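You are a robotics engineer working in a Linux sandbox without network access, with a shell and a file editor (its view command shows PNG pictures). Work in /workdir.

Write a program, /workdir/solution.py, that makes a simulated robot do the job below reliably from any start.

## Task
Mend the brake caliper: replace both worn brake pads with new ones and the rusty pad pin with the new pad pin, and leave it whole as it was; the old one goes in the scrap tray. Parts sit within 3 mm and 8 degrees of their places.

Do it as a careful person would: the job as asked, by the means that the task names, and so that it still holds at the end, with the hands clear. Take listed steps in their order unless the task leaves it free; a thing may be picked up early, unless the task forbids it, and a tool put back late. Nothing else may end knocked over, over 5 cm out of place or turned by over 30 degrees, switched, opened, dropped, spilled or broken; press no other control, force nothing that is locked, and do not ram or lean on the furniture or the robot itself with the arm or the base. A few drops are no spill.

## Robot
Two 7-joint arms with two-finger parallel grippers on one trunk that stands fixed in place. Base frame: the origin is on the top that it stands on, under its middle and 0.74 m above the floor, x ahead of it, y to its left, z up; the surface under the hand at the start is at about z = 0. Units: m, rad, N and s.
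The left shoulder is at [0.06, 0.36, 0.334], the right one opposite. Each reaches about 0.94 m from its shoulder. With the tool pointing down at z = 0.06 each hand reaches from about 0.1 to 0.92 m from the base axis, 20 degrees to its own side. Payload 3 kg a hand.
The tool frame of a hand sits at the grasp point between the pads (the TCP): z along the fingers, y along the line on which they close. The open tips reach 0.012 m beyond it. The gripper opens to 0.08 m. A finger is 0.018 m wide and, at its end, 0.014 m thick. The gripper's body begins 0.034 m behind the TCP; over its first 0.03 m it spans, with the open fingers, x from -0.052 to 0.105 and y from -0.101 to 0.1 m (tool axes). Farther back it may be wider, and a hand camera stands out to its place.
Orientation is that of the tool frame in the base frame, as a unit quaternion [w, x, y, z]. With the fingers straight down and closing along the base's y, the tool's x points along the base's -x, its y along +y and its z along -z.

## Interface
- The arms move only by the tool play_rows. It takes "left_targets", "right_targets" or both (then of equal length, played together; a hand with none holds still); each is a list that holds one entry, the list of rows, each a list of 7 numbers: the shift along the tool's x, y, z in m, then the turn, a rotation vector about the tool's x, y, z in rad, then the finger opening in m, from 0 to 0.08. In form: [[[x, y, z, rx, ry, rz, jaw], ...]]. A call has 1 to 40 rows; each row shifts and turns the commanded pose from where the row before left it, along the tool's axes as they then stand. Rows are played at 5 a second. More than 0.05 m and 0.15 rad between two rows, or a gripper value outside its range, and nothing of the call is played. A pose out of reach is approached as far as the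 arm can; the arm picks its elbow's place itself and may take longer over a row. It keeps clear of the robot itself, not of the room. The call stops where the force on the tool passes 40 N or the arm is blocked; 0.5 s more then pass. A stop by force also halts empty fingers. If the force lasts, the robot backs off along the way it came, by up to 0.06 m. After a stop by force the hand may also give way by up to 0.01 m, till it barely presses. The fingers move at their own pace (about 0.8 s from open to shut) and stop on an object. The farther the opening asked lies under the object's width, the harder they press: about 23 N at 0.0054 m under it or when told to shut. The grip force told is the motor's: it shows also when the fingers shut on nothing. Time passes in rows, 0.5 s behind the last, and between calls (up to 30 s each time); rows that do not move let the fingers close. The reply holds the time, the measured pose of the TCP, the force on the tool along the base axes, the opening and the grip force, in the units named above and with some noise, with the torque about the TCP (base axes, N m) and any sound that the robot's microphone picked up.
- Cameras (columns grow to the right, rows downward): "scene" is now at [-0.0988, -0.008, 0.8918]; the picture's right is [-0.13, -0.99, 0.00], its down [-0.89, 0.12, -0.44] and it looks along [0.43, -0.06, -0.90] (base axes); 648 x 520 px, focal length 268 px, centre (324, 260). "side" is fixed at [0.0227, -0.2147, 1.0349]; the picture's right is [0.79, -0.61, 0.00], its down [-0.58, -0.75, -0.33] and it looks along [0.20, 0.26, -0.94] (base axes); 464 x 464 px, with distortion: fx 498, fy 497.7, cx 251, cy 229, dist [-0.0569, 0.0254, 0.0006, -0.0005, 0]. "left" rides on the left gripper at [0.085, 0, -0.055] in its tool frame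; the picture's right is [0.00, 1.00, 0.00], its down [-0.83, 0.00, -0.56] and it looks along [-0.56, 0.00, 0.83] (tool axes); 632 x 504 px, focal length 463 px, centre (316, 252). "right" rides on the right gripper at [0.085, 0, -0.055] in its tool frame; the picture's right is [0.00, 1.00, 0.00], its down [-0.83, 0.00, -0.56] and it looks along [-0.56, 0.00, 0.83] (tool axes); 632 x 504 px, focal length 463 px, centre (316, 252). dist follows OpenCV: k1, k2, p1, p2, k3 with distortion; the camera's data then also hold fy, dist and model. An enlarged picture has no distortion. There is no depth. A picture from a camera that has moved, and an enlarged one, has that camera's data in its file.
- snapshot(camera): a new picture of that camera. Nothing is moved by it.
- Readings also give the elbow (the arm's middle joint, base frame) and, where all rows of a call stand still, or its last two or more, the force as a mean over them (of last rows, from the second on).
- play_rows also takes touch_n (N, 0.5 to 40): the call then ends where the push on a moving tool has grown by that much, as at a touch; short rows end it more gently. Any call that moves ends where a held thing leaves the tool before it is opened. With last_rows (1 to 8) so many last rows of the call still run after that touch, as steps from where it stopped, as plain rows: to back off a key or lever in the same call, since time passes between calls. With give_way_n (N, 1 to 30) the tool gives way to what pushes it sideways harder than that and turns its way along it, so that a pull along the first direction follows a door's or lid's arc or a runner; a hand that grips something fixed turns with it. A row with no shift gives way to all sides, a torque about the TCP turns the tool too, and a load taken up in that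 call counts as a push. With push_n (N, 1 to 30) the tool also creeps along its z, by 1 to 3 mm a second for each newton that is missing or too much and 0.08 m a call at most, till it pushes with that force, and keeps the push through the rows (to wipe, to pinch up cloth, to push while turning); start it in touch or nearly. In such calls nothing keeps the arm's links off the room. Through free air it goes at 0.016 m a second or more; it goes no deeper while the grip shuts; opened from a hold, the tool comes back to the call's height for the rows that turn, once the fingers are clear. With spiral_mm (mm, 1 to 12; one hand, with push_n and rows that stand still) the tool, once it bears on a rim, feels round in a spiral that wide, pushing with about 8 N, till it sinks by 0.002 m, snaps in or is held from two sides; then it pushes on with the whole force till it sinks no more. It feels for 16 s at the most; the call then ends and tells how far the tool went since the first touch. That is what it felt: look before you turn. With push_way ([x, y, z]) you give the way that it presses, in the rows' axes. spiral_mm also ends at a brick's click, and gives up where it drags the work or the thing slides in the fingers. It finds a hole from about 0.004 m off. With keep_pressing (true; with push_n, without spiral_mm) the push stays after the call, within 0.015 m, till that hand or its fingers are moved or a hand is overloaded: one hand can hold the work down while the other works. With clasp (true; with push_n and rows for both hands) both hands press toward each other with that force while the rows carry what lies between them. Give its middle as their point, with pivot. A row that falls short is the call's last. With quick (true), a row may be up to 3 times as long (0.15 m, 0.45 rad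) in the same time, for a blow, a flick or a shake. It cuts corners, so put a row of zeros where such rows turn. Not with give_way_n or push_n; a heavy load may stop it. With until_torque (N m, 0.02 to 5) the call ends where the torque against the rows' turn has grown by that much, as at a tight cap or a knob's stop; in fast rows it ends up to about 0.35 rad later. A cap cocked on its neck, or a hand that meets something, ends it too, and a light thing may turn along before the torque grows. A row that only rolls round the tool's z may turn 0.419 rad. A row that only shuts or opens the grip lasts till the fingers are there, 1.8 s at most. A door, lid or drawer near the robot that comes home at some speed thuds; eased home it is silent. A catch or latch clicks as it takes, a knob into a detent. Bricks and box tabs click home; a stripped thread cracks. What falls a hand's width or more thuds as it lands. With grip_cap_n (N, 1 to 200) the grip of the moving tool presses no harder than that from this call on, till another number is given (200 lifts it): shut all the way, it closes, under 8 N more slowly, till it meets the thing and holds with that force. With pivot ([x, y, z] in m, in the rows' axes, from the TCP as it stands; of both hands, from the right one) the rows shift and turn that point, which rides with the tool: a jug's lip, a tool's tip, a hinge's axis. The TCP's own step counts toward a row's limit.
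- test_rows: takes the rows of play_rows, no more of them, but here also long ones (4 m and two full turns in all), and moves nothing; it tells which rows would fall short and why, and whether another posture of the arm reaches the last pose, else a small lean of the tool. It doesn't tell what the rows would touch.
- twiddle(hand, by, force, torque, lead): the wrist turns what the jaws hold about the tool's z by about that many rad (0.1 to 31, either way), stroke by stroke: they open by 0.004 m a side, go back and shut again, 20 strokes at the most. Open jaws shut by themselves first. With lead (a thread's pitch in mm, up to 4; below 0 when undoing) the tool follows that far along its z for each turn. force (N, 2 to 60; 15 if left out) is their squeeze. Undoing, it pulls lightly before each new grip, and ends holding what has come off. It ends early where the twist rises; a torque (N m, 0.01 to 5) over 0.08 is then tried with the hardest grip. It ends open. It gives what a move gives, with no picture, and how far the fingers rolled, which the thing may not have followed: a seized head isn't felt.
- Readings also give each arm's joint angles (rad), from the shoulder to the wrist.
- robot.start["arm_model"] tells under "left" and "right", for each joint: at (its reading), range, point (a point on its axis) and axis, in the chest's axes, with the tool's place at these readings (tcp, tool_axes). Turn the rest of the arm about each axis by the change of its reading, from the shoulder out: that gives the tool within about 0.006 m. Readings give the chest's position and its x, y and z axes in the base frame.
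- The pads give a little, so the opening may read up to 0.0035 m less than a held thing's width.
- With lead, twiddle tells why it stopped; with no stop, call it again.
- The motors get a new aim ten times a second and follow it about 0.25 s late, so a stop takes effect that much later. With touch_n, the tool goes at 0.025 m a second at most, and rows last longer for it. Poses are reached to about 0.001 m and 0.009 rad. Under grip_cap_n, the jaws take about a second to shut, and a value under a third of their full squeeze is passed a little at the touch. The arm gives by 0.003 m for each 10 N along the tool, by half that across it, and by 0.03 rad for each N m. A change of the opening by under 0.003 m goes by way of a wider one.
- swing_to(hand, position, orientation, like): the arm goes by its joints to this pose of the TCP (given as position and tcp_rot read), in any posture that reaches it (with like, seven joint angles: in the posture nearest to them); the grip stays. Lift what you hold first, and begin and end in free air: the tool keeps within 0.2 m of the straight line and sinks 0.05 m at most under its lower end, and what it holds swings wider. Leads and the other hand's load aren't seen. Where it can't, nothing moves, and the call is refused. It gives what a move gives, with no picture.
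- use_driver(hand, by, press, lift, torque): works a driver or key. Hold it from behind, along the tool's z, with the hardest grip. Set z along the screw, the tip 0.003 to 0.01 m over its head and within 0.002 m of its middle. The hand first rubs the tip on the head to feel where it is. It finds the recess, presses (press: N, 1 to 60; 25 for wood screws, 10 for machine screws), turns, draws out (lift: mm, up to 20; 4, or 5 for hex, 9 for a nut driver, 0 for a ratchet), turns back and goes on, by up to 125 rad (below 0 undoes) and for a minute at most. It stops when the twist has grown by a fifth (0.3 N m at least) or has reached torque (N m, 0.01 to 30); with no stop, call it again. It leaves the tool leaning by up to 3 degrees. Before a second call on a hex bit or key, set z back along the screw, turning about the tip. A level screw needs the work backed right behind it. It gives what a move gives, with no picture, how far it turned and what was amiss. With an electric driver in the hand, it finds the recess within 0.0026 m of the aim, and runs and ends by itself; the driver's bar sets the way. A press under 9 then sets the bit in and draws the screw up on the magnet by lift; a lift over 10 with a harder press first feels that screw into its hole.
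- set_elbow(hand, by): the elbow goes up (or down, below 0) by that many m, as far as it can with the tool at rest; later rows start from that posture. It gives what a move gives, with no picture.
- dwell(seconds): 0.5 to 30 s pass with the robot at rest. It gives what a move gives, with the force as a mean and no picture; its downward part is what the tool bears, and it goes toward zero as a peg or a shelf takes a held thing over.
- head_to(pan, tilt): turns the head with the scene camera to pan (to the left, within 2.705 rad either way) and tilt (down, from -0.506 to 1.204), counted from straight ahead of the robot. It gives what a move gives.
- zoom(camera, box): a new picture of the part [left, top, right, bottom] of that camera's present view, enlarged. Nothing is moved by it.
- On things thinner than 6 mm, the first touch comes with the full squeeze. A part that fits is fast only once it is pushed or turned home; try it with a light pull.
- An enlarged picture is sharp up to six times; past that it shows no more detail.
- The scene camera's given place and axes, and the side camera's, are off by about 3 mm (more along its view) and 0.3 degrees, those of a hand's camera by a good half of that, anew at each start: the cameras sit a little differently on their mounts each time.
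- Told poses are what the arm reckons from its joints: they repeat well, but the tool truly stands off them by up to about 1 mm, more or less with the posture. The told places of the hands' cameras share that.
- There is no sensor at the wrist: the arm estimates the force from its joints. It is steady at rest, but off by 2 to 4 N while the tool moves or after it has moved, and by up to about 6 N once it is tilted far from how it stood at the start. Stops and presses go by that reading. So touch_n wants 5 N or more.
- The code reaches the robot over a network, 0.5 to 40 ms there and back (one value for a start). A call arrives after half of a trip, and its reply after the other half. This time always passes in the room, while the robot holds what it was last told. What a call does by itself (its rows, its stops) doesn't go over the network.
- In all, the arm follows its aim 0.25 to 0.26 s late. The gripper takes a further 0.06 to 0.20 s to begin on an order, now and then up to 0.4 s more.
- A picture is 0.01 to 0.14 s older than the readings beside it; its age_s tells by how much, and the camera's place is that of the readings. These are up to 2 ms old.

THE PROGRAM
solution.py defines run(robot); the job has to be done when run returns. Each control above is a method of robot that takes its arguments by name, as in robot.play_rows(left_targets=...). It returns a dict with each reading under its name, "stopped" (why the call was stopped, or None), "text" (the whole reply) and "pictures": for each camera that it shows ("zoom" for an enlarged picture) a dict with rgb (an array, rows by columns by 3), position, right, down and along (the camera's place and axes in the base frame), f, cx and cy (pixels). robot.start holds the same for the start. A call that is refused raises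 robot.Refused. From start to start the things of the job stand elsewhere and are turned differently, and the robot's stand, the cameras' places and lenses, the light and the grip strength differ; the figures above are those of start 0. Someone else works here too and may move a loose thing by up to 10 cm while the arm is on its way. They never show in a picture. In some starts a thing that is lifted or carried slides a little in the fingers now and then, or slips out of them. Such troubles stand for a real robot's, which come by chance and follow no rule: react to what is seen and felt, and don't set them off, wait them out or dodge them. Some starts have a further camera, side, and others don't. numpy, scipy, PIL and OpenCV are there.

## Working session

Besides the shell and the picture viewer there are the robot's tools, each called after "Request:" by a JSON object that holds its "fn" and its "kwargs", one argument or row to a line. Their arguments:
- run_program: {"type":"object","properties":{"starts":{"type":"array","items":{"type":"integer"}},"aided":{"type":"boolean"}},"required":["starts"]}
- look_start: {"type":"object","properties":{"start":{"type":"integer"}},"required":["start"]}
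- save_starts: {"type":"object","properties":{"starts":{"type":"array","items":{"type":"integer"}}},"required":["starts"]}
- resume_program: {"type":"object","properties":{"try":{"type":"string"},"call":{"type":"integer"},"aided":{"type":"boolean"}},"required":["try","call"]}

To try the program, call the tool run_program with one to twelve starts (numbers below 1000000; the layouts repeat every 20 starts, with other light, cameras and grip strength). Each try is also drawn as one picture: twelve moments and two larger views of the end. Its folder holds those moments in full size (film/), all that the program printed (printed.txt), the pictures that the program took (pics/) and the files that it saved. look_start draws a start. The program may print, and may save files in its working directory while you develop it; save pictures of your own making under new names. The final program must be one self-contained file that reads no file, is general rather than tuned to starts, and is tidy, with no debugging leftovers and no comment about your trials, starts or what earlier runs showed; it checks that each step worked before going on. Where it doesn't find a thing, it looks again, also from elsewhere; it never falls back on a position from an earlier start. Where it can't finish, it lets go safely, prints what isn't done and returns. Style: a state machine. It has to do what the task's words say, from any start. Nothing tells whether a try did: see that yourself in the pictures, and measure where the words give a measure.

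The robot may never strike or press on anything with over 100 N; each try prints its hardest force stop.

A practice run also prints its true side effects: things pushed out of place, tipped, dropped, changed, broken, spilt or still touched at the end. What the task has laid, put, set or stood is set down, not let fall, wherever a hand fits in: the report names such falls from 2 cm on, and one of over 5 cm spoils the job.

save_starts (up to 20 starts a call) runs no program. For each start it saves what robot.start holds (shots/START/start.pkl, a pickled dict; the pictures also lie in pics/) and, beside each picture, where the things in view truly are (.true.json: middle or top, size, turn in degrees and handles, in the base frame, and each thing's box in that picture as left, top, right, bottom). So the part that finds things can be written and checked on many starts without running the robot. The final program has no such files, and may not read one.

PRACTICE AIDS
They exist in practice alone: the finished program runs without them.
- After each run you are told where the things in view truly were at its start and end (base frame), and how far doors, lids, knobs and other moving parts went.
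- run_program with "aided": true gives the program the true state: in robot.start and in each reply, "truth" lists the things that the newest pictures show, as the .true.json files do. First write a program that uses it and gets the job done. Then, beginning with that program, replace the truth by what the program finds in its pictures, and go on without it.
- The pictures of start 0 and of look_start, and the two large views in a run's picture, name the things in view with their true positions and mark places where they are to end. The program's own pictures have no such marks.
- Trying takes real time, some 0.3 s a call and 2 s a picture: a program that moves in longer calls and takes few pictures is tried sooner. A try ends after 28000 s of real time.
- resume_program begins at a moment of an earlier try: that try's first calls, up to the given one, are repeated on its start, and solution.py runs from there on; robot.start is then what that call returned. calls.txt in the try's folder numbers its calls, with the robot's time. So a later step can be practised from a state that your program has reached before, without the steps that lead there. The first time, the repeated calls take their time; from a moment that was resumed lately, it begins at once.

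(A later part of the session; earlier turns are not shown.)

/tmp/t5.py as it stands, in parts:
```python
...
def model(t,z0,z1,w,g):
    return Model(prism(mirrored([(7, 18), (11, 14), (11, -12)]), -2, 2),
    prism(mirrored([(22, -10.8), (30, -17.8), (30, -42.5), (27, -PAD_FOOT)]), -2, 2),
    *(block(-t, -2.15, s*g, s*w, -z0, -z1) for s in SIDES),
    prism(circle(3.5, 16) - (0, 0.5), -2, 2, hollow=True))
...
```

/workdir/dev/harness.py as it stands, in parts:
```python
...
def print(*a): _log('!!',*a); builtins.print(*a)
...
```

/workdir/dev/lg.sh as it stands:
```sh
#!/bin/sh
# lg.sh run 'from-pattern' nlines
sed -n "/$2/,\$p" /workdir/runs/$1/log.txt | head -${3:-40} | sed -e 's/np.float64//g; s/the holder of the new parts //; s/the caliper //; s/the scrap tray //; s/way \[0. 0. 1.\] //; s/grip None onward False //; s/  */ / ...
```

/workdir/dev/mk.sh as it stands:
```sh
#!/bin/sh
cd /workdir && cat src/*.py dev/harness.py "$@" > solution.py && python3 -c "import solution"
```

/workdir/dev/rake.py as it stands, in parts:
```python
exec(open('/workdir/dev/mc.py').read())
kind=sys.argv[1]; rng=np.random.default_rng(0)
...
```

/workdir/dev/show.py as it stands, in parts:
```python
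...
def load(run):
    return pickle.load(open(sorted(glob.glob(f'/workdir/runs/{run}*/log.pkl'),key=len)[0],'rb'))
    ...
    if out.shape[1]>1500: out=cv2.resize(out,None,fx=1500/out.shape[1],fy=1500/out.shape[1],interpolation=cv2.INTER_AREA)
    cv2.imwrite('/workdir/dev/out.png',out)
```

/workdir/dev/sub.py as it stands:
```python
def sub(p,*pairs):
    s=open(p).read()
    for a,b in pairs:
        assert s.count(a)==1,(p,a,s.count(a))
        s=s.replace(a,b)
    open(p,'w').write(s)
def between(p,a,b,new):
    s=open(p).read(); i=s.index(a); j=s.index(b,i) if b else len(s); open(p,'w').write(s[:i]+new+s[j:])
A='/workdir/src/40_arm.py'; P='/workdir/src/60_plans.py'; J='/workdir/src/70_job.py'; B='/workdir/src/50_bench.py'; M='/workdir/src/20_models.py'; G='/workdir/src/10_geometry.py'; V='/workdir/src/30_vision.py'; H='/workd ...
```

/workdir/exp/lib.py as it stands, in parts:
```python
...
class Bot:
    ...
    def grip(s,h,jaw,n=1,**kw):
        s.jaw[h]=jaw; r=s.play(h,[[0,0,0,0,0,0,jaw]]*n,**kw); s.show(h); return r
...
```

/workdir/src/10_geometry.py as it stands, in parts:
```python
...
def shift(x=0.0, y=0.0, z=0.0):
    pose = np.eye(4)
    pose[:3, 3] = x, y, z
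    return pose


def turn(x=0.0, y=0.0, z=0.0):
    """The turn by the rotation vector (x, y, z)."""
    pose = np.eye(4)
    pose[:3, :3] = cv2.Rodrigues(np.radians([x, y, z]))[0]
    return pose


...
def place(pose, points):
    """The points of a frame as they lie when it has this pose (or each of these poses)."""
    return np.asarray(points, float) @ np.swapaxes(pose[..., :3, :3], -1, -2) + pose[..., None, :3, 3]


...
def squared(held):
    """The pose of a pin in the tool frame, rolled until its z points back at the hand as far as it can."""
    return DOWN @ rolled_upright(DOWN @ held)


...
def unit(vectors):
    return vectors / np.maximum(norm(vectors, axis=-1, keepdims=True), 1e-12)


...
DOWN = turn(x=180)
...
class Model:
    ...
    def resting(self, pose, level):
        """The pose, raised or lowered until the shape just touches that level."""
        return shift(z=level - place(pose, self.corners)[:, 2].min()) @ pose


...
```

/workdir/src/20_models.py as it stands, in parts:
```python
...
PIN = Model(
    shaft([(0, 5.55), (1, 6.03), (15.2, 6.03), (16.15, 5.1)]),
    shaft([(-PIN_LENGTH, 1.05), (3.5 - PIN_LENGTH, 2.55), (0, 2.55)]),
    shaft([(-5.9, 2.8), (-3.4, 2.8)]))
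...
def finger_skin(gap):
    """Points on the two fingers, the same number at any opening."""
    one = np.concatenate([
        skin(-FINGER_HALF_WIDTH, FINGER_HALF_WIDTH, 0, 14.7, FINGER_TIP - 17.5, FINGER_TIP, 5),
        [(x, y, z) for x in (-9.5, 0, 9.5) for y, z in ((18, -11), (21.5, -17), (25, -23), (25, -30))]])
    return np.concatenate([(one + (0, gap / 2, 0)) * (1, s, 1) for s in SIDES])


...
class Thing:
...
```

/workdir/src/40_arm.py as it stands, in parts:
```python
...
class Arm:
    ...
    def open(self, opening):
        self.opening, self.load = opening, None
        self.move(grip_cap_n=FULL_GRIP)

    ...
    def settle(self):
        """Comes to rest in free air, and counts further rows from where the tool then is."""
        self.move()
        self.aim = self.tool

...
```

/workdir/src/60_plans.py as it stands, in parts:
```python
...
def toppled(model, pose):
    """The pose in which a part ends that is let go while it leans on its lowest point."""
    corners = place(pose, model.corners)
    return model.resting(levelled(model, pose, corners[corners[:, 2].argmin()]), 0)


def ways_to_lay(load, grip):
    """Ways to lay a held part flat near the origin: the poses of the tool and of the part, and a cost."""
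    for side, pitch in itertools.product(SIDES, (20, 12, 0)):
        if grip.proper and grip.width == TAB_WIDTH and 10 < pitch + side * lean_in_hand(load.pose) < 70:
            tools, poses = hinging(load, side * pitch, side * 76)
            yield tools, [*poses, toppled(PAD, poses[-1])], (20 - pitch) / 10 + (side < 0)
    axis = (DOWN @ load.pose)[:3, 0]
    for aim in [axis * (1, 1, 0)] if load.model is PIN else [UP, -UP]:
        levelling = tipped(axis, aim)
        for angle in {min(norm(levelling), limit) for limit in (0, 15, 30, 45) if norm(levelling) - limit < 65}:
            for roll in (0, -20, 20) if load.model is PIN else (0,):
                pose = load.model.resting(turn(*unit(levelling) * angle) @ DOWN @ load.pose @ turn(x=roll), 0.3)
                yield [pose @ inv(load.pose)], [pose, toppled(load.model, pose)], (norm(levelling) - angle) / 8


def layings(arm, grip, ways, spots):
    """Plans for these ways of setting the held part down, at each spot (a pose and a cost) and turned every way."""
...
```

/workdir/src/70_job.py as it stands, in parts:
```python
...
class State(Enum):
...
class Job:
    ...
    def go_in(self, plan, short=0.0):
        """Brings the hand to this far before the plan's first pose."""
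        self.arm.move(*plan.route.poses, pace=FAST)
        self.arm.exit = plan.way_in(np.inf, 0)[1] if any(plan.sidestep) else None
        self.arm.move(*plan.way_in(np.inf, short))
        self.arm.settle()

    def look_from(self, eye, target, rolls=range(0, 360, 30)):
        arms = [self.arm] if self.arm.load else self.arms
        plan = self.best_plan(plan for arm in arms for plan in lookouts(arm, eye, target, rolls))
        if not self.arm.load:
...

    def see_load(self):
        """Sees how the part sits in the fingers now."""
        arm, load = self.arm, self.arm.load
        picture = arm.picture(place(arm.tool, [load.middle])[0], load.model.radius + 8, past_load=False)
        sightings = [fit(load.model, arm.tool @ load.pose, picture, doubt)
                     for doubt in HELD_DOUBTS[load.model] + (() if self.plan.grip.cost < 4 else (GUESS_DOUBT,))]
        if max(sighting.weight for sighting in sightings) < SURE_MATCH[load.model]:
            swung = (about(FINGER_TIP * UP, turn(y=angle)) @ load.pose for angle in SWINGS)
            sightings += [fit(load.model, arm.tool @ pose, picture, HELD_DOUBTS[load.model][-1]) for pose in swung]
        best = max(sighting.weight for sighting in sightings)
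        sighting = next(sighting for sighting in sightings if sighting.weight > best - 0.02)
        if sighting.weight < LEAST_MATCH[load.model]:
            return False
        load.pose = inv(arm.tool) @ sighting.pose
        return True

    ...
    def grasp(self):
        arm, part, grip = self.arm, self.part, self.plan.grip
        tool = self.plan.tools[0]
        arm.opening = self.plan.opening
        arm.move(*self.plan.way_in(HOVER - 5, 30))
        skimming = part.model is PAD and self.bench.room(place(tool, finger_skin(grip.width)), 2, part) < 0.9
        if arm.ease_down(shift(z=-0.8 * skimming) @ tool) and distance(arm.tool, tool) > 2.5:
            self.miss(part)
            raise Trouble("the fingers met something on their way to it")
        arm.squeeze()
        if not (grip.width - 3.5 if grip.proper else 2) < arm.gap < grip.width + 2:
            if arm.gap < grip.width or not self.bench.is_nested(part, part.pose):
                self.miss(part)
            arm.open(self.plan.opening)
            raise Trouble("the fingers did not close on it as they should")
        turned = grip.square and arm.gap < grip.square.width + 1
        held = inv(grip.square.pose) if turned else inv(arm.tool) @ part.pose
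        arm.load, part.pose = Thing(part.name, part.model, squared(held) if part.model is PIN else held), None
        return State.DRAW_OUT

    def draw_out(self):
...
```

```bash
cd /workdir; dev/lg.sh 047_start61 'call 337. SET_ASIDE' 120 190 | grep -vE "hunt_fix|^ x|hunt_part" | grep -vE "plan .* at \[[^]]* [3-5][0-9][0-9]\.[0-9 ]?\]" | sed 's/ [0-9]*MB//; s/strain.*grip/grip/' | head -24; echo; for r in 039_start31 039_start38; do grep -E "!!|SET_ASIDE|see_load.*False" runs/$r/log.txt | sed 's/  */ /g' | cut -c1-150; done; echo; dev/lg.sh 046_start43 'SCRAP the first' 75 170 | grep -E "confirm the .* pad.*False|find_part|SEARCH|SCRAP"
```

```text
[421s call 337] SET_ASIDE the new pin
 plan left cost 6.7+0.0 at [306.7 -317.8 14.1] head -0 slant 0 roll -65 strain 0.0 route 0.4 step 0 tests 1 cpu 8.5
 see_load [9.2 7.3 -4.6 15.5 5.2 -142.5] PIN False w 0.19 m 0.26 v 0.26 pic [93] d [1.3 -0.1 -4.9 -0.2 -13.4 0.2] at [304.9 -310.6 46.3] cpu 0.2
 l 441.9 {'touch_n': 12.0} p [307.3 -317.9 17.3] F [-1.6 0. 0.8] gap 10.6 41.8 []
 l 443.2 {'touch_n': 12.0} p [307.2 -318.4 15.5] F [-1.6 -0.6 5. ] gap 10.6 42.1 []
 l 444.3 G p [306.8 -317.9 13.7] F [-1.8 -0.7 2. ] gap 34.6 0.0 []
[448s call 347] SEARCH the new pin
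 find_part the new pin true [] PIN True w 0.69 m 0.69 v 1.00 pic [106] d [0.7 -1.7 -1.9 -0.4 -0.5 0.4] at [318.2 -317.5 3.2] cpu 2.0
[476s call 376] APPROACH the new pin
 plan left cost 0.3+0.0 at [308.3 -317.1 14.3] head -2 slant 4 roll -71 grip (12.0, 0, True) onward True tests 1 cpu 1.7
 confirm the new pin PIN True w 0.69 m 0.69 v 1.00 pic [107] d [-0.9 0.6 -1.1 0.4 -1.1 0. ] at [319.7 -318.1 4.8]
[483s call 381] GRASP the new pin
 l 486.8 {'touch_n': 12.0} p [310. -317.6 17.6] F [-1.7 0.1 2.5] gap 24.3 0.1 []
 l 488.1 {'touch_n': 12.0} p [309.7 -317.7 13.4] F [-2.3 0.3 3.2] gap 24.3 0.1 []
 l 489.2 G p [309.7 -317.7 13.5] F [-2.1 0.3 3.5] gap 10.6 41.6 []
[489s call 385] DRAW_OUT the new pin
 l 492.1 {'touch_n': 30.0} p [310.4 -316.9 53.5] F [-0.4 -1.6 1.1] gap 10.6 42.3 []
 l 494.1 {} p [309.7 -317.5 174.4] F [-0.6 0. 3.1] gap 0.0 29.4 ['stopped in row 8 (left hand): the held thing left the tool; the commanded pose is now the measured one']
!! DRAW_OUT, the new pin: it slipped out of the fingers
[494s call 388] SEARCH the new pin
 find_part the new pin true [] PIN True w 0.69 m 0.69 v 1.00 pic [120] d [0.1 -4.1 -0.7 -0.7 -0.7 0.1] at [324.3 -357.8 5.1] cpu 2.4
[532s call 420] APPROACH the new pin
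 plan left cost 3.8+0.0 at [329.3 -368.6 16.1] head 114 slant 4 roll 49 grip (12.0, 2, True) onward True tests 1 cpu 3.0
 confirm the new pin PIN True w 0.73 m 0.73 v 1.00 pic [121] d [1.5 2.3 -1.3 -1.1 -1.4 -0.2] at [327.3 -358.4 4.8]

[58s call 54] SET_ASIDE the rusty pin
!! DRAW_OUT, the second worn pad: it slipped out of the fingers
[468s call 357] SET_ASIDE the new pin
!! SET_ASIDE, the new pin: it has slid in the fingers
[490s call 374] SET_ASIDE the new pin
!! Done: the new pads and the new pin are in the caliper, the old ones in the scrap tray.
!! FIT_PIN, the new pin: it slipped out of the fingers
[589s call 450] SET_ASIDE the new pin
!! SET_ASIDE, the new pin: it slipped out of the fingers
[661s call 513] SET_ASIDE the new pin
!! Done: the new pads and the new pin are in the caliper, the old ones in the scrap tray.

[156s call 122] SCRAP the first worn pad
[202s call 157] SCRAP the second worn pad
 confirm the second worn pad PAD False w 0.30 m 0.30 v 0.94 pic [49] d [-1.3 6. -1.1 1.1 4.5 -1.3] at [207.2 257.3 6.6]
[226s call 175] SEARCH the second worn pad
 find_part the second worn pad true [] PAD True w 0.60 m 0.68 v 0.49 pic [62] d [-3.1 1.6 -2.5 -0.2 0. -1.3] at [198. 257.8 10.1] cpu 4.4
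```

```bash
cd /workdir; for f in runs/*/log.txt; do if ! grep -q "DROP at" $f; then grep -B1 "^!! .*slipped out" $f | grep -v "^--" | paste - - | sed -E "s#^#$(basename $(dirname $f)) #; s/\{[^}]*\}//; s/F \[[^]]*\]//; s/gap.*!!/!!/; s/: it slipped.*//; s/  */ /g"; fi; done | grep -E "^0(2[0-9]|3[0-9]|4[0-9])" | cut -c1-110
```

```text
022_start10 r 135.1 p [287.1 -33.4 233.3] !! DRAW_OUT, the second worn pad
022_start10 l 290.6 p [287.9 -30.3 300.4] !! FIT_PAD, the second new pad
022_start11 r 129.2 p [ 535.8 -218.9 604.2] !! SCRAP, the first worn pad
030_start12 l 336.4 p [ 201.2 -120.7 299.7] !! DRAW_OUT, the new pin
030_start12 l 405.6 p [242.1 -70.3 300.1] !! FIT_PIN, the new pin
031_start18 l 244.4 p [ 287.4 -169. 103.8] !! DRAW_OUT, the second new pad
031_start18 l 304.1 p [ 287. -168.3 299.6] !! DRAW_OUT, the second new pad
038_start26 l 245.9 p [ 328. -217.2 269.4] !! DRAW_OUT, the second new pad
038_start26 l 319.3 p [ 294.5 -217.2 296.5] !! DRAW_OUT, the second new pad
039_start31 r 220.0 p [286.5 66.7 237.1] !! DRAW_OUT, the second worn pad
039_start33 l 112.3 p [283.1 -46.8 233.1] !! DRAW_OUT, the first worn pad
039_start36 r 230.7 p [318. -65.1 300.3] !! FIT_PAD, the second new pad
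039_start36 l 352.7 p [390.7 77.7 59.8] !! DRAW_OUT, the second new pad
039_start38 l 525.9 p [213. -71.8 299.4] !! FIT_PIN, the new pin
039_start38 l 596.2 p [ 138. -210.2 300. ] !! SET_ASIDE, the new pin
039_start40 l 344.6 p [ 163.5 -222.7 73.1] !! DRAW_OUT, the new pin
039_start40 l 473.6 p [ 160.7 -215.7 192.9] !! DRAW_OUT, the new pin
046_start47 l 223.5 p [286.9 -82.8 220.2] !! FIT_PAD, the first new pad
046_start50 l 246.3 p [ 328.6 -208.1 108. ] !! DRAW_OUT, the second new pad
047_start51 r 320.5 p [117.4 -25.8 63.7] !! DRAW_OUT, the new pin
047_start56 r 57.5 p [ 263.1 -129.2 282.5] !! DRAW_OUT, the rusty pin
047_start57 l 218.5 p [ 190.3 -145.6 104.5] !! DRAW_OUT, the first new pad
047_start61 l 302.8 p [ 126. -222.8 175.3] !! DRAW_OUT, the new pin
047_start61 l 494.1 p [ 309.7 -317.5 174.4] !! DRAW_OUT, the new pin
```

```bash
cd /workdir/dev && python3 - <<'EOF'
from sub import *
sub(P,("""                pose = load.model.resting(turn(*unit(levelling) * angle) @ DOWN @ load.pose @ turn(x=roll), 0.3)
                yield [pose @ inv(load.pose)], [pose, toppled(load.model, pose)], (norm(levelling) - angle) / 8
""","""                pose = load.model.resting(turn(*unit(levelling) * angle) @ DOWN @ load.pose @ turn(x=roll), 0.3)
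                jut = np.clip(0.5 - place(pose @ inv(load.pose), finger_skin(grip.width + 20))[:, 2].min(), 0, 10)
                pose = shift(z=jut) @ pose      # the fingertips may reach the ground before the part does
                yield [pose @ inv(load.pose)], [pose, toppled(load.model, pose)], (norm(levelling) - angle) / 8 + jut
"""))
sub(J,("""        turned = grip.square and arm.gap < grip.square.width + 1
        held = inv(grip.square.pose) if turned else inv(arm.tool) @ part.pose
        arm.load, part.pose = Thing(part.name, part.model, squared(held) if part.model is PIN else held), None
        return State.DRAW_OUT
""","""        self.take_load(inv(arm.tool) @ part.pose)
        return State.DRAW_OUT
"""),
("""    def see_load(self):
""","""    def take_load(self, held):
        part = self.part
        self.arm.load, part.pose = Thing(part.name, part.model, squared(held) if part.model is PIN else held), None

    def see_load(self):
"""),
("""        arm.settle()
        return State.CHOOSE if self.see_load()""","""        arm.settle()
        square = self.plan.grip.square
        if square and arm.gap < square.width + 1:
            self.take_load(inv(square.pose))
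        return State.CHOOSE if self.see_load()"""))
EOF
cd /workdir; dev/mk.sh; awk 'length>120' src/*.py; python3 dev/unused.py; rm -rf tmp/src_047; cp -r src tmp/src_047
```

```text
unused ['_', '__init__', '__post_init__', 'approach', 'choose', 'drag', 'draw_out', 'fit_pad', 'fit_pin', 'give_up', 'grasp', 'inspect', 'leave', 'scrap', 'search', 'survey', 'take_stock']
undefined []
```

View /workdir/runs/047_start56/film.png

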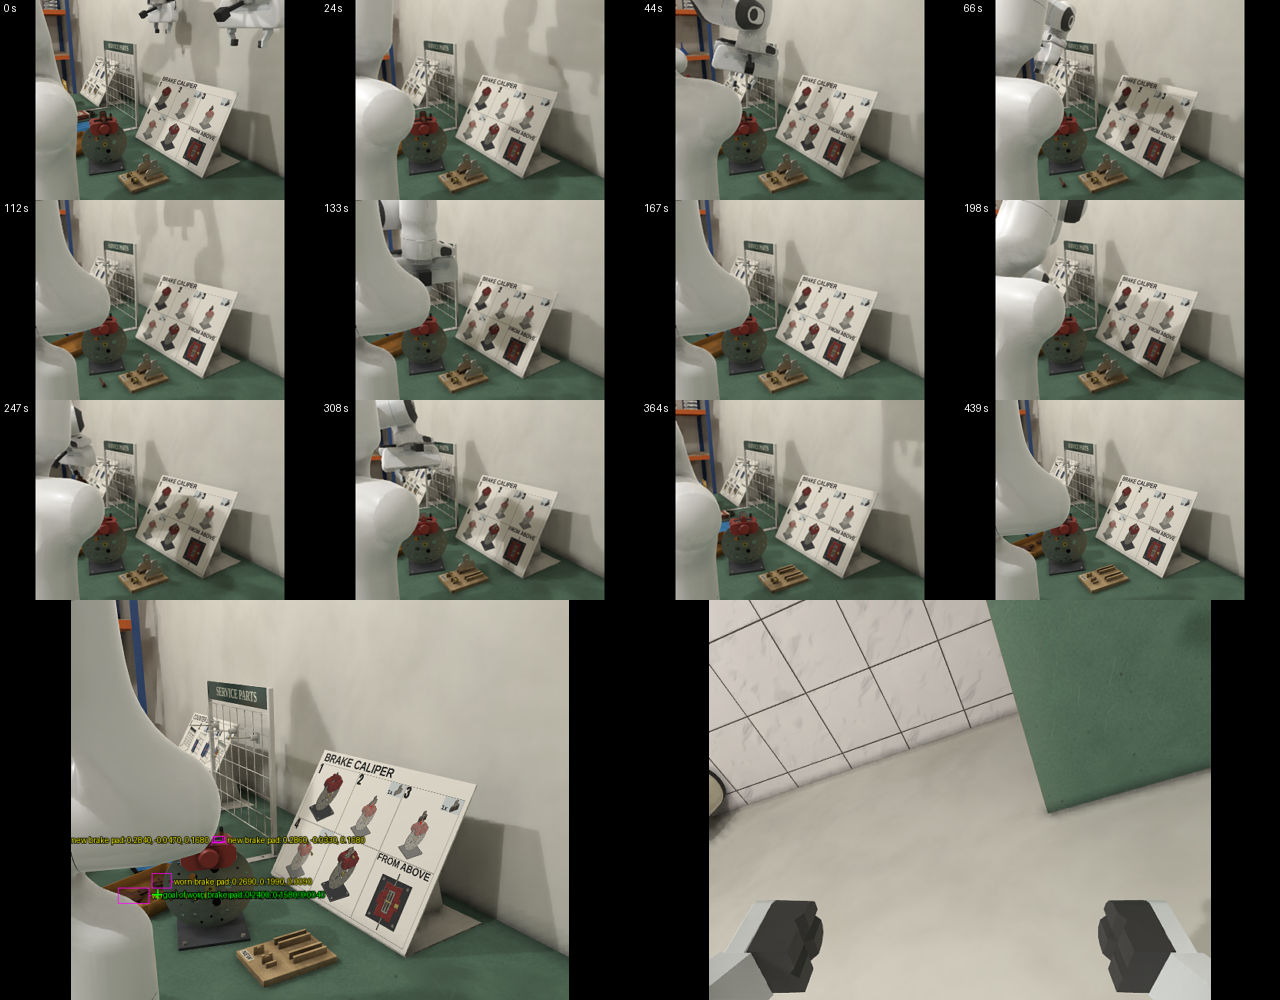

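Request:
{"fn": "run_program", "kwargs": {
  "starts": [64,65,66,67,68,69,70,71,72,73,74,80]
}}

```text
start 64: the program ran to its end; ended at 554 s after 562 calls; force stops 0; side effects: none; picture: runs/048_start64/film.png
truly, at the start (base frame, m): new brake pad middle [0.269, -0.255, 0.044], turned -124.0 degrees; new brake pad middle [0.297, -0.213, 0.044], turned -124.0 degrees; new pad pin middle [0.23, -0.2, 0.027], turned 1.0 degrees; worn brake pad middle [0.283, -0.047, 0.168], turned -105.0 degrees; worn brake pad middle [0.287, -0.033, 0.168], turned 75.0 degrees; rusty pad pin middle [0.283, -0.046, 0.181], turned -105.0 degrees; scrap tray top [0.234, 0.148, 0.004], turned -74.0 degrees; brake leaflet middle [0.496, -0.126, 0.133], turned -92.0 degrees; pad holder middle [0.262, -0.22, 0.014], turned -124.0 degrees
truly, at the end (base frame, m): new brake pad middle [0.284, -0.046, 0.168], turned -105.0 degrees; new brake pad middle [0.287, -0.034, 0.168], turned 75.0 degrees; new pad pin middle [0.125, -0.293, 0.005], turned 144.0 degrees; worn brake pad middle [0.278, 0.138, 0.009], turned 107.0 degrees; worn brake pad middle [0.188, 0.164, 0.009], turned 4.0 degrees; rusty pad pin middle [0.221, 0.193, 0.009], turned -66.0 degrees; scrap tray top [0.234, 0.152, 0.004], turned -74.0 degrees
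DRAW_OUT, the second worn pad: it slipped out of the fingers
DRAW_OUT, the new pin: it slipped out of the fingers
SEARCH: the new pin is nowhere to be seen
Not done: the new pin is not in its seat.

start 65: the program ran to its end; ended at 438 s after 330 calls; force stops 0; side effects: none; picture: runs/048_start65/film.png
truly, at the start (base frame, m): new brake pad middle [0.351, -0.189, 0.044], turned -100.0 degrees; new brake pad middle [0.359, -0.14, 0.044], turned -100.0 degrees; new pad pin middle [0.293, -0.155, 0.027], turned 26.0 degrees; worn brake pad middle [0.233, 0.003, 0.168], turned -105.0 degrees; worn brake pad middle [0.237, 0.017, 0.168], turned 75.0 degrees; rusty pad pin middle [0.233, 0.004, 0.181], turned -105.0 degrees; scrap tray top [0.296, 0.157, 0.004], turned -101.0 degrees; brake leaflet middle [0.565, -0.014, 0.133], turned -85.0 degrees
truly, at the end (base frame, m): new brake pad middle [0.233, 0.004, 0.168], turned -105.0 degrees; new brake pad middle [0.237, 0.017, 0.168], turned 75.0 degrees; new pad pin middle [0.233, 0.004, 0.181], turned -20.0 degrees; worn brake pad middle [0.337, 0.171, 0.009], turned -32.0 degrees; worn brake pad middle [0.265, 0.186, 0.009], turned 80.0 degrees; rusty pad pin middle [0.291, 0.123, 0.009], turned 34.0 degrees; scrap tray top [0.296, 0.157, 0.004], turned -101.0 degrees
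DRAW_OUT, the first worn pad: it slipped out of the fingers
Done: the new pads and the new pin are in the caliper, the old ones in the scrap tray.

start 66: the program ran to its end; ended at 346 s after 276 calls; force stops 0; side effects: none; picture: runs/048_start66/film.png
truly, at the start (base frame, m): new brake pad middle [0.339, -0.261, 0.044], turned -78.0 degrees; new brake pad middle [0.329, -0.212, 0.044], turned -78.0 degrees; new pad pin middle [0.273, -0.252, 0.027], turned 49.0 degrees; worn brake pad middle [0.283, -0.097, 0.168], turned -105.0 degrees; worn brake pad middle [0.287, -0.083, 0.168], turned 75.0 degrees; rusty pad pin middle [0.283, -0.096, 0.181], turned -105.0 degrees; scrap tray top [0.311, 0.089, 0.004], turned -109.0 degrees; brake leaflet middle [0.564, -0.166, 0.133], turned -89.0 degrees; scrap tray middle [0.311, 0.089, 0.015], turned -109.0 degrees
truly, at the end (base frame, m): new brake pad middle [0.284, -0.096, 0.168], turned -105.0 degrees; new brake pad middle [0.286, -0.083, 0.168], turned 75.0 degrees; new pad pin middle [0.283, -0.096, 0.181], turned 173.0 degrees; worn brake pad middle [0.34, 0.05, 0.009], turned 71.0 degrees; worn brake pad middle [0.266, 0.077, 0.009], turned 72.0 degrees; rusty pad pin middle [0.318, 0.116, 0.009], turned 23.0 degrees; scrap tray top [0.311, 0.089, 0.004], turned -109.0 degrees
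Done: the new pads and the new pin are in the caliper, the old ones in the scrap tray.

start 67: the program ran to its end; ended at 337 s after 275 calls; force stops 0; side effects: none; picture: runs/048_start67/film.png
truly, at the start (base frame, m): new brake pad middle [0.355, -0.262, 0.044], turned -64.0 degrees; new brake pad middle [0.333, -0.217, 0.044], turned -64.0 degrees; new pad pin middle [0.288, -0.268, 0.027], turned 63.0 degrees; worn brake pad middle [0.283, -0.097, 0.168], turned -105.0 degrees; worn brake pad middle [0.287, -0.083, 0.168], turned 75.0 degrees; rusty pad pin middle [0.283, -0.096, 0.181], turned -105.0 degrees; scrap tray top [0.277, 0.069, 0.004], turned -89.0 degrees; brake leaflet middle [0.59, -0.185, 0.133], turned -90.0 degrees
truly, at the end (base frame, m): new brake pad middle [0.287, -0.084, 0.168], turned 75.0 degrees; new brake pad middle [0.283, -0.097, 0.168], turned -105.0 degrees; new pad pin middle [0.283, -0.096, 0.181], turned -160.0 degrees; worn brake pad middle [0.316, 0.043, 0.009], turned 91.0 degrees; worn brake pad middle [0.238, 0.092, 0.009], turned -179.0 degrees; rusty pad pin middle [0.277, 0.103, 0.009], turned -68.0 degrees; scrap tray top [0.277, 0.069, 0.004], turned -89.0 degrees
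Done: the new pads and the new pin are in the caliper, the old ones in the scrap tray.

start 68: the program ran to its end; ended at 374 s after 280 calls; force stops 0; side effects: none; picture: runs/048_start68/film.png
truly, at the start (base frame, m): new brake pad middle [0.229, -0.105, 0.044], turned -109.0 degrees; new brake pad middle [0.245, -0.058, 0.044], turned -109.0 degrees; new pad pin middle [0.177, -0.063, 0.027], turned 21.0 degrees; worn brake pad middle [0.283, 0.053, 0.168], turned -105.0 degrees; worn brake pad middle [0.287, 0.067, 0.168], turned 75.0 degrees; rusty pad pin middle [0.283, 0.054, 0.181], turned -105.0 degrees; scrap tray top [0.359, 0.227, 0.004], turned -99.0 degrees; brake leaflet middle [0.598, -0.023, 0.133], turned -81.0 degrees
truly, at the end (base frame, m): new brake pad middle [0.284, 0.054, 0.168], turned -105.0 degrees; new brake pad middle [0.286, 0.067, 0.168], turned 75.0 degrees; new pad pin middle [0.283, 0.054, 0.181], turned -32.0 degrees; worn brake pad middle [0.392, 0.197, 0.009], turned 82.0 degrees; worn brake pad middle [0.323, 0.257, 0.012], turned -9.0 degrees; rusty pad pin middle [0.363, 0.259, 0.009], turned 72.0 degrees; scrap tray top [0.359, 0.227, 0.004], turned -99.0 degrees
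Done: the new pads and the new pin are in the caliper, the old ones in the scrap tray.

start 69: the program ran to its end; ended at 376 s after 280 calls; force stops 0; side effects: none; picture: runs/048_start69/film.png
truly, at the start (base frame, m): new brake pad middle [0.215, -0.123, 0.044], turned -105.0 degrees; new brake pad middle [0.228, -0.075, 0.044], turned -105.0 degrees; new pad pin middle [0.16, -0.084, 0.027], turned 26.0 degrees; worn brake pad middle [0.283, 0.053, 0.168], turned -105.0 degrees; worn brake pad middle [0.287, 0.067, 0.168], turned 75.0 degrees; rusty pad pin middle [0.283, 0.054, 0.181], turned -105.0 degrees; scrap tray top [0.166, 0.194, 0.004], turned -72.0 degrees; brake leaflet middle [0.531, -0.029, 0.133], turned -103.0 degrees
truly, at the end (base frame, m): new brake pad middle [0.284, 0.054, 0.168], turned -105.0 degrees; new brake pad middle [0.287, 0.067, 0.168], turned 75.0 degrees; new pad pin middle [0.283, 0.054, 0.181], turned -132.0 degrees; worn brake pad middle [0.139, 0.158, 0.008], turned 108.0 degrees; worn brake pad middle [0.123, 0.207, 0.01], turned 108.0 degrees; rusty pad pin middle [0.157, 0.23, 0.009], turned -20.0 degrees; scrap tray top [0.166, 0.194, 0.004], turned -72.0 degrees
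Done: the new pads and the new pin are in the caliper, the old ones in the scrap tray.

start 70: the program ran to its end; ended at 342 s after 274 calls; force stops 0; side effects: none; picture: runs/048_start70/film.png
truly, at the start (base frame, m): new brake pad middle [0.312, -0.253, 0.044], turned -111.0 degrees; new brake pad middle [0.329, -0.207, 0.044], turned -111.0 degrees; new pad pin middle [0.261, -0.209, 0.027], turned 15.0 degrees; worn brake pad middle [0.283, -0.047, 0.168], turned -105.0 degrees; worn brake pad middle [0.287, -0.033, 0.168], turned 75.0 degrees; rusty pad pin middle [0.283, -0.046, 0.181], turned -105.0 degrees; scrap tray top [0.237, 0.166, 0.004], turned -114.0 degrees; brake leaflet middle [0.599, -0.121, 0.133], turned -87.0 degrees
truly, at the end (base frame, m): new brake pad middle [0.284, -0.046, 0.168], turned -106.0 degrees; new brake pad middle [0.286, -0.034, 0.168], turned 75.0 degrees; new pad pin middle [0.283, -0.046, 0.181], turned -37.0 degrees; worn brake pad middle [0.191, 0.156, 0.009], turned 65.0 degrees; worn brake pad middle [0.263, 0.129, 0.009], turned 136.0 degrees; rusty pad pin middle [0.252, 0.198, 0.009], turned 50.0 degrees; scrap tray top [0.237, 0.166, 0.004], turned -114.0 degrees
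Done: the new pads and the new pin are in the caliper, the old ones in the scrap tray.

start 71: the program ran to its end; ended at 476 s after 362 calls; force stops 0; side effects: none; picture: runs/048_start71/film.png
truly, at the start (base frame, m): new brake pad middle [0.168, -0.064, 0.044], turned -105.0 degrees; new brake pad middle [0.181, -0.016, 0.044], turned -105.0 degrees; new pad pin middle [0.114, -0.026, 0.027], turned 21.0 degrees; worn brake pad middle [0.283, 0.053, 0.168], turned -105.0 degrees; worn brake pad middle [0.287, 0.067, 0.168], turned 75.0 degrees; rusty pad pin middle [0.283, 0.054, 0.181], turned -105.0 degrees; scrap tray top [0.192, 0.198, 0.004], turned -70.0 degrees; brake leaflet middle [0.481, -0.048, 0.133], turned -96.0 degrees
truly, at the end (base frame, m): new brake pad middle [0.283, 0.053, 0.168], turned -105.0 degrees; new brake pad middle [0.287, 0.067, 0.168], turned 75.0 degrees; new pad pin middle [0.283, 0.054, 0.181], turned 163.0 degrees; worn brake pad middle [0.166, 0.16, 0.009], turned 111.0 degrees; worn brake pad middle [0.227, 0.21, 0.009], turned 17.0 degrees; rusty pad pin middle [0.178, 0.231, 0.009], turned -21.0 degrees; scrap tray top [0.192, 0.198, 0.004], turned -70.0 degrees
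Done: the new pads and the new pin are in the caliper, the old ones in the scrap tray.

start 72: the program ran to its end; ended at 456 s after 336 calls; force stops 0; side effects: none; picture: runs/048_start72/film.png
truly, at the start (base frame, m): new brake pad middle [0.255, -0.153, 0.044], turned -124.0 degrees; new brake pad middle [0.283, -0.112, 0.044], turned -124.0 degrees; new pad pin middle [0.216, -0.098, 0.027], turned 1.0 degrees; worn brake pad middle [0.283, 0.053, 0.168], turned -105.0 degrees; worn brake pad middle [0.287, 0.067, 0.168], turned 75.0 degrees; rusty pad pin middle [0.283, 0.054, 0.181], turned -105.0 degrees; scrap tray top [0.24, 0.222, 0.004], turned -69.0 degrees; brake leaflet middle [0.501, 0.05, 0.133], turned -84.0 degrees
truly, at the end (base frame, m): new brake pad middle [0.283, 0.054, 0.168], turned -105.0 degrees; new brake pad middle [0.286, 0.066, 0.168], turned 75.0 degrees; new pad pin middle [0.283, 0.054, 0.181], turned 169.0 degrees; worn brake pad middle [0.203, 0.208, 0.009], turned 23.0 degrees; worn brake pad middle [0.265, 0.258, 0.009], turned 15.0 degrees; rusty pad pin middle [0.255, 0.189, 0.009], turned 164.0 degrees; scrap tray top [0.24, 0.222, 0.004], turned -69.0 degrees
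Done: the new pads and the new pin are in the caliper, the old ones in the scrap tray.

start 73: the program ran to its end; ended at 329 s after 274 calls; force stops 0; side effects: none; picture: runs/048_start73/film.png
truly, at the start (base frame, m): new brake pad middle [0.348, -0.205, 0.044], turned -68.0 degrees; new brake pad middle [0.329, -0.159, 0.044], turned -68.0 degrees; new pad pin middle [0.281, -0.206, 0.027], turned 59.0 degrees; worn brake pad middle [0.283, -0.047, 0.168], turned -105.0 degrees; worn brake pad middle [0.287, -0.033, 0.168], turned 75.0 degrees; rusty pad pin middle [0.283, -0.046, 0.181], turned -105.0 degrees; scrap tray top [0.295, 0.118, 0.004], turned -86.0 degrees; brake leaflet middle [0.555, -0.061, 0.133], turned -97.0 degrees
truly, at the end (base frame, m): new brake pad middle [0.283, -0.047, 0.168], turned -105.0 degrees; new brake pad middle [0.287, -0.034, 0.168], turned 75.0 degrees; new pad pin middle [0.283, -0.046, 0.181], turned -25.0 degrees; worn brake pad middle [0.336, 0.093, 0.009], turned 95.0 degrees; worn brake pad middle [0.254, 0.138, 0.009], turned -176.0 degrees; rusty pad pin middle [0.292, 0.151, 0.009], turned -65.0 degrees; scrap tray top [0.295, 0.118, 0.004], turned -86.0 degrees
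Done: the new pads and the new pin are in the caliper, the old ones in the scrap tray.

start 74: the program ran to its end; ended at 438 s after 349 calls; force stops 0; side effects: none; picture: runs/048_start74/film.png
truly, at the start (base frame, m): new brake pad middle [0.173, -0.075, 0.044], turned -113.0 degrees; new brake pad middle [0.193, -0.029, 0.044], turned -113.0 degrees; new pad pin middle [0.124, -0.029, 0.027], turned 18.0 degrees; worn brake pad middle [0.233, 0.103, 0.168], turned -105.0 degrees; worn brake pad middle [0.237, 0.117, 0.168], turned 75.0 degrees; rusty pad pin middle [0.233, 0.104, 0.181], turned -105.0 degrees; scrap tray top [0.31, 0.263, 0.004], turned -94.0 degrees; brake leaflet middle [0.541, 0.064, 0.133], turned -83.0 degrees
truly, at the end (base frame, m): new brake pad middle [0.233, 0.103, 0.168], turned -105.0 degrees; new brake pad middle [0.237, 0.117, 0.168], turned 75.0 degrees; new pad pin middle [0.233, 0.104, 0.181], turned -12.0 degrees; worn brake pad middle [0.27, 0.29, 0.009], turned -3.0 degrees; worn brake pad middle [0.345, 0.236, 0.009], turned -20.0 degrees; rusty pad pin middle [0.315, 0.3, 0.009], turned -107.0 degrees; scrap tray top [0.31, 0.263, 0.004], turned -94.0 degrees
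SCRAP, the rusty pin: something is in the way where it was to lie
SCRAP, the first worn pad: it has slid in the fingers
Done: the new pads and the new pin are in the caliper, the old ones in the scrap tray.

start 80: the program ran to its end; ended at 542 s after 384 calls; force stops 0; side effects: none; picture: runs/048_start80/film.png
truly, at the start (base frame, m): new brake pad middle [0.229, -0.221, 0.044], turned -68.0 degrees; new brake pad middle [0.211, -0.175, 0.044], turned -68.0 degrees; new pad pin middle [0.162, -0.223, 0.027], turned 57.0 degrees; worn brake pad middle [0.233, -0.047, 0.168], turned -105.0 degrees; worn brake pad middle [0.237, -0.033, 0.168], turned 75.0 degrees; rusty pad pin middle [0.233, -0.046, 0.181], turned -105.0 degrees; scrap tray top [0.188, 0.125, 0.004], turned -80.0 degrees; brake leaflet middle [0.452, -0.155, 0.133], turned -97.0 degrees
truly, at the end (base frame, m): new brake pad middle [0.233, -0.046, 0.168], turned -105.0 degrees; new brake pad middle [0.236, -0.034, 0.168], turned 75.0 degrees; new pad pin middle [0.233, -0.046, 0.181], turned -15.0 degrees; worn brake pad middle [0.143, 0.142, 0.009], turned 9.0 degrees; worn brake pad middle [0.229, 0.107, 0.009], turned 100.0 degrees; rusty pad pin middle [0.182, 0.16, 0.009], turned -83.0 degrees; scrap tray top [0.188, 0.125, 0.004], turned -80.0 degrees
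SCRAP, the first worn pad: it has slid in the fingers
Done: the new pads and the new pin are in the caliper, the old ones in the scrap tray.
```

```bash
cd /workdir; cat dev/show.py | head -40; dev/lg.sh 048_start64 'DRAW_OUT, the new pin' 60 150 | grep -vE "hunt_fix|^ x" | sed 's/ [0-9]*MB//; s/strain.*tests/tests/' | head -30; cat > /tmp/q.py <<'EOF'
exec(open('/workdir/dev/mc.py').read())
P,F=pickle.load(open('/workdir/runs/048_start64/log.pkl','rb'))
spot=np.array([[125,-293,5.]]); tiles=[]
for i,d in enumerate(P):
    if d['tag']!='search' or d['bench'][-1] is not None: continue
    seen=place(inv(d['pose']),spot)[0]; u=seen[:2]/seen[2]*d['f']+(d['cx'],d['cy'])
    if 0<u[0]<632 and 0<u[1]<504:
        sc=d['f']/seen[2]; print(i,d['side'],d['pose'][:3,3].round(),round(sc,2),[round(f[6],2) for f in F if f[1]==[i] and norm(place(f[3],[PIN.middle])[0]-spot)<15])
        im=cv2.imdecode(d['jpg'],1); M=np.array([[2.2/sc,0,150-u[0]*2.2/sc],[0,2.2/sc,150-u[1]*2.2/sc]]); t=cv2.warpAffine(im,M,(300,300)); cv2.putText(t,str(i),(5,20),0,.6,(255,255,0),2); tiles.append(t)
tiles=(tiles+[tiles[0]*0]*8)[:8]
cv2.imwrite('/workdir/dev/out.png',np.vstack([np.hstack(tiles[:4]),np.hstack(tiles[4:])])[...,::-1])
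EOF
python3 /tmp/q.py
```

```text
# usage: show.py run pic pic ...   draws the last fits of those pictures
exec(open('/workdir/dev/common.py').read())
M=dict(PAD=PAD,PIN=PIN,CALIPER=CALIPER,HOLDER=HOLDER,TRAY=TRAY,LEAFLET=LEAFLET,RACK=RACK)
def load(run):
    return pickle.load(open(sorted(glob.glob(f'/workdir/runs/{run}*/log.pkl'),key=len)[0],'rb'))
def pic_of(d,fg=True,ld=False):
    p=Picture(dict(rgb=cv2.imdecode(d['jpg'],1),f=d['f'],cx=d['cx'],cy=d['cy']),d['pose'])
    p.foreground=[Thing('f',fingers(d['gap']),d['tool'])] if fg else []
    if ld and d['load']: p.foreground.append(Thing('l',M[d['load'][0]],d['tool']@d['load'][1]))
    return p
if __name__=='__main__':
    P,F=load(sys.argv[1]); ims=[]
    for a in sys.argv[2:]:
        raw=a.endswith('r'); i=int(a.rstrip('r'))
        d=P[i]; p=pic_of(d); fs=[f for f in F if i in f[1] and f[0] in M]
        best={}
        for f in fs:
            if f[0] not in best or f[6]>best[f[0]][6]: best[f[0]]=f
        ims.append(draw(p,[] if raw else [(M[n],f[3]) for n,f in best.items()],f"{i} {d['tag']} "+' '.join(f'{n} {f[6]:.2f}' for n,f in best.items())))
    cols=2 if len(ims)<=4 else 3
    while len(ims)%cols: ims.append(np.zeros_like(ims[0]))
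    ims=[cv2.resize(i,ims[0].shape[1::-1]) for i in ims]
    out=np.vstack([np.hstack(ims[k:k+cols]) for k in range(0,len(ims),cols)])
    if out.shape[1]>1500: out=cv2.resize(out,None,fx=1500/out.shape[1],fy=1500/out.shape[1],interpolation=cv2.INTER_AREA)
    cv2.imwrite('/workdir/dev/out.png',out)
!! DRAW_OUT, the new pin: it slipped out of the fingers
[371s call 291] SEARCH the new pin
 plan left cost 3.1+0.0 at [236.3 -203.9 317.2] head -61 slant 27 roll -112 tests 1 cpu 0.3
 plan left cost 3.2+0.0 at [205.2 134.4 317. ] head 62 slant 27 roll 2 tests 1 cpu 0.5
 plan left cost 3.4+0.0 at [190.6 -183.5 394.2] head -60 slant 30 roll -109 tests 1 cpu 0.5
 hunt_part the new pin False
 find_part the new pin true [] PIN False w 0.28 m 0.29 v 0.96 pic [115] d [1.6 -0.5 -0. -11.2 0. 0.4] at [305.1 -61.5 222.9] cpu 8.5
 plan left cost 1.8+0.0 at [309.2 -200.7 403. ] head -28 slant 22 roll -91 tests 1
 hunt_part the new pin True
 plan right cost 4.5+0.0 at [186. -266.5 318.4] head -149 slant 32 roll -48 tests 1 cpu 0.5
 find_part the new pin true [] PIN False w 0.40 m 0.41 v 0.92 pic [132] d [-10. 4.7 -8.6 -1. -7. 5. ] at [136.4 -278.7 19.4] cpu 9.3
 plan right cost 2.4+0.0 at [253.4 -111.4 395.5] head 145 slant 26 roll -117 tests 1 cpu 0.2
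 hunt_part the new pin False
 find_part the new pin true [] PIN False w 0.37 m 0.38 v 0.94 pic [149] d [-1.5 1.5 -5.3 -3.2 14.9 4.4] at [274.2 -37.3 196.6] cpu 8.8
 plan right cost 2.1+0.0 at [189.9 -245.2 390.1] head 150 slant 30 roll -96 tests 1
 hunt_part the new pin False
 find_part the new pin true [] PIN False w 0.22 m 0.23 v 0.81 pic [171] d [0.1 -3.8 1.4 0.4 -0.5 -1.8] at [226.9 -51.9 199.1] cpu 7.9
 plan right cost 2.4+0.0 at [253.6 -333.7 395.4] head -145 slant 26 roll -21 tests 1 cpu 0.3
 hunt_part the new pin False
 find_part the new pin true [] PIN False w 0.34 m 0.52 v 0.19 pic [187] d [0.5 -1. -1.4 -9.9 -2.7 2.6] at [227.4 -90.3 197.1] cpu 7.2
 plan right cost 2.0+0.0 at [481.9 -200. 390.9] head -150 slant 29 roll -37 tests 1 cpu 0.3
 hunt_part the new pin False
 find_part the new pin true [] PIN False w 0.29 m 0.31 v 0.73 pic [201] d [-0.4 -4.2 -0.4 0.9 0.8 14.8] at [316.4 -106.3 221. ] cpu 6.8
 plan right cost 2.0+0.0 at [373.6 7.9 389.7] head -150 slant 30 roll -62 tests 1
 hunt_part the new pin False
 find_part the new pin true [] PIN False w 0.43 m 0.43 v 0.99 pic [225] d [-1.5 0.1 -0.3 5.2 3.5 0.6] at [276.7 -29.2 195.5] cpu 11.3
 plan right cost 2.5+0.0 at [178.6 7.9 385.8] head -148 slant 36 roll -76 tests 1 cpu 0.2
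 hunt_part the new pin False
 find_part the new pin true [] PIN False w 0.18 m 0.20 v 0.58 pic [245] d [-1. 2.1 1.7 2.4 6.2 -9.5] at [296.9 -29.4 221.9] cpu 8.4
 plan right cost 2.4+0.0 at [82.3 -199.6 408.6] head -26 slant 16 roll 20 tests 1
89 left [ 259. -249.  399.] 1.3 []
93 left [ 214. -222.  480.] 1.09 [np.float64(0.44)]
105 left [ 214. -222.  480.] 1.09 []
106 left [ 214. -222.  480.] 4.89 []
107 left [ 214. -222.  480.] 4.89 []
108 left [ 214. -222.  480.] 4.89 []
116 left [ 364. -223.  480.] 1.02 [np.float64(0.48)]
117 left [ 364. -223.  480.] 4.48 [np.float64(0.64), np.float64(0.65)]
119 left [ 364. -223.  480.] 2.11 []
125 left [ 364. -223.  480.] 1.02 []
126 left [ 364. -223.  480.] 4.48 [np.float64(0.54)]
127 left [ 364. -223.  480.] 4.48 []
129 left [ 364. -223.  480.] 2.11 []
132 right [ 149. -291.  410.] 5.46 [np.float64(0.4)]
133 right [215. -72. 481.] 1.04 []
136 right [215. -72. 481.] 2.21 []
142 right [215. -72. 481.] 1.04 []
146 right [215. -72. 481.] 4.56 []
147 right [215. -72. 481.] 2.21 []
150 right [ 150. -222.  480.] 1.09 [np.float64(0.39)]
157 right [ 150. -222.  480.] 2.28 []
162 right [ 150. -222.  480.] 1.09 []
163 right [ 150. -222.  480.] 4.87 [np.float64(0.4)]
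164 right [ 150. -222.  480.] 4.86 []
165 right [ 150. -222.  480.] 4.87 []
166 right [ 150. -222.  480.] 4.86 []
167 right [ 150. -222.  480.] 4.86 []
170 right [ 150. -222.  480.] 2.28 []
172 right [ 214. -373.  480.] 1.11 [np.float64(0.39)]
181 right [ 214. -373.  480.] 1.11 []
185 right [ 214. -373.  480.] 4.88 []
226 right [150. -15. 481.] 1.12 []
238 right [150. -15. 481.] 1.12 []
246 right [ 151. -223.  479.] 1.24 [np.float64(0.39)]
254 right [ 151. -223.  479.] 1.97 []
258 right [ 151. -223.  479.] 1.42 []
259 right [ 151. -223.  479.] 1.24 [np.float64(0.33)]
260 right [ 151. -223.  479.] 5.24 []
261 right [ 151. -223.  479.] 5.24 [np.float64(0.46)]
262 right [ 151. -223.  479.] 5.24 [np.float64(0.49)]
267 right [ 151. -223.  479.] 1.97 []
271 right [ 151. -223.  479.] 1.42 []
272 right [ 151. -380.  481.] 1.15 [np.float64(0.49)]
274 right [ 151. -380.  481.] 2.1 []
278 right [ 151. -380.  481.] 1.35 []
279 right [ 151. -380.  481.] 1.15 []
280 right [ 151. -380.  481.] 5.1 [np.float64(0.53)]
281 right [ 151. -380.  481.] 5.09 []
282 right [ 151. -380.  481.] 5.09 []
283 right [ 151. -380.  481.] 2.1 []
285 right [ 151. -380.  481.] 1.35 []
286 right [ 334. -379.  480.] 1.15 [np.float64(0.52)]
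288 right [ 334. -379.  480.] 2.18 []
291 right [ 334. -379.  480.] 1.44 []
292 right [ 334. -379.  480.] 1.15 []
293 right [ 334. -379.  480.] 5.09 []
296 right [ 334. -379.  480.] 2.18 []
297 right [ 334. -379.  480.] 1.44 []
```

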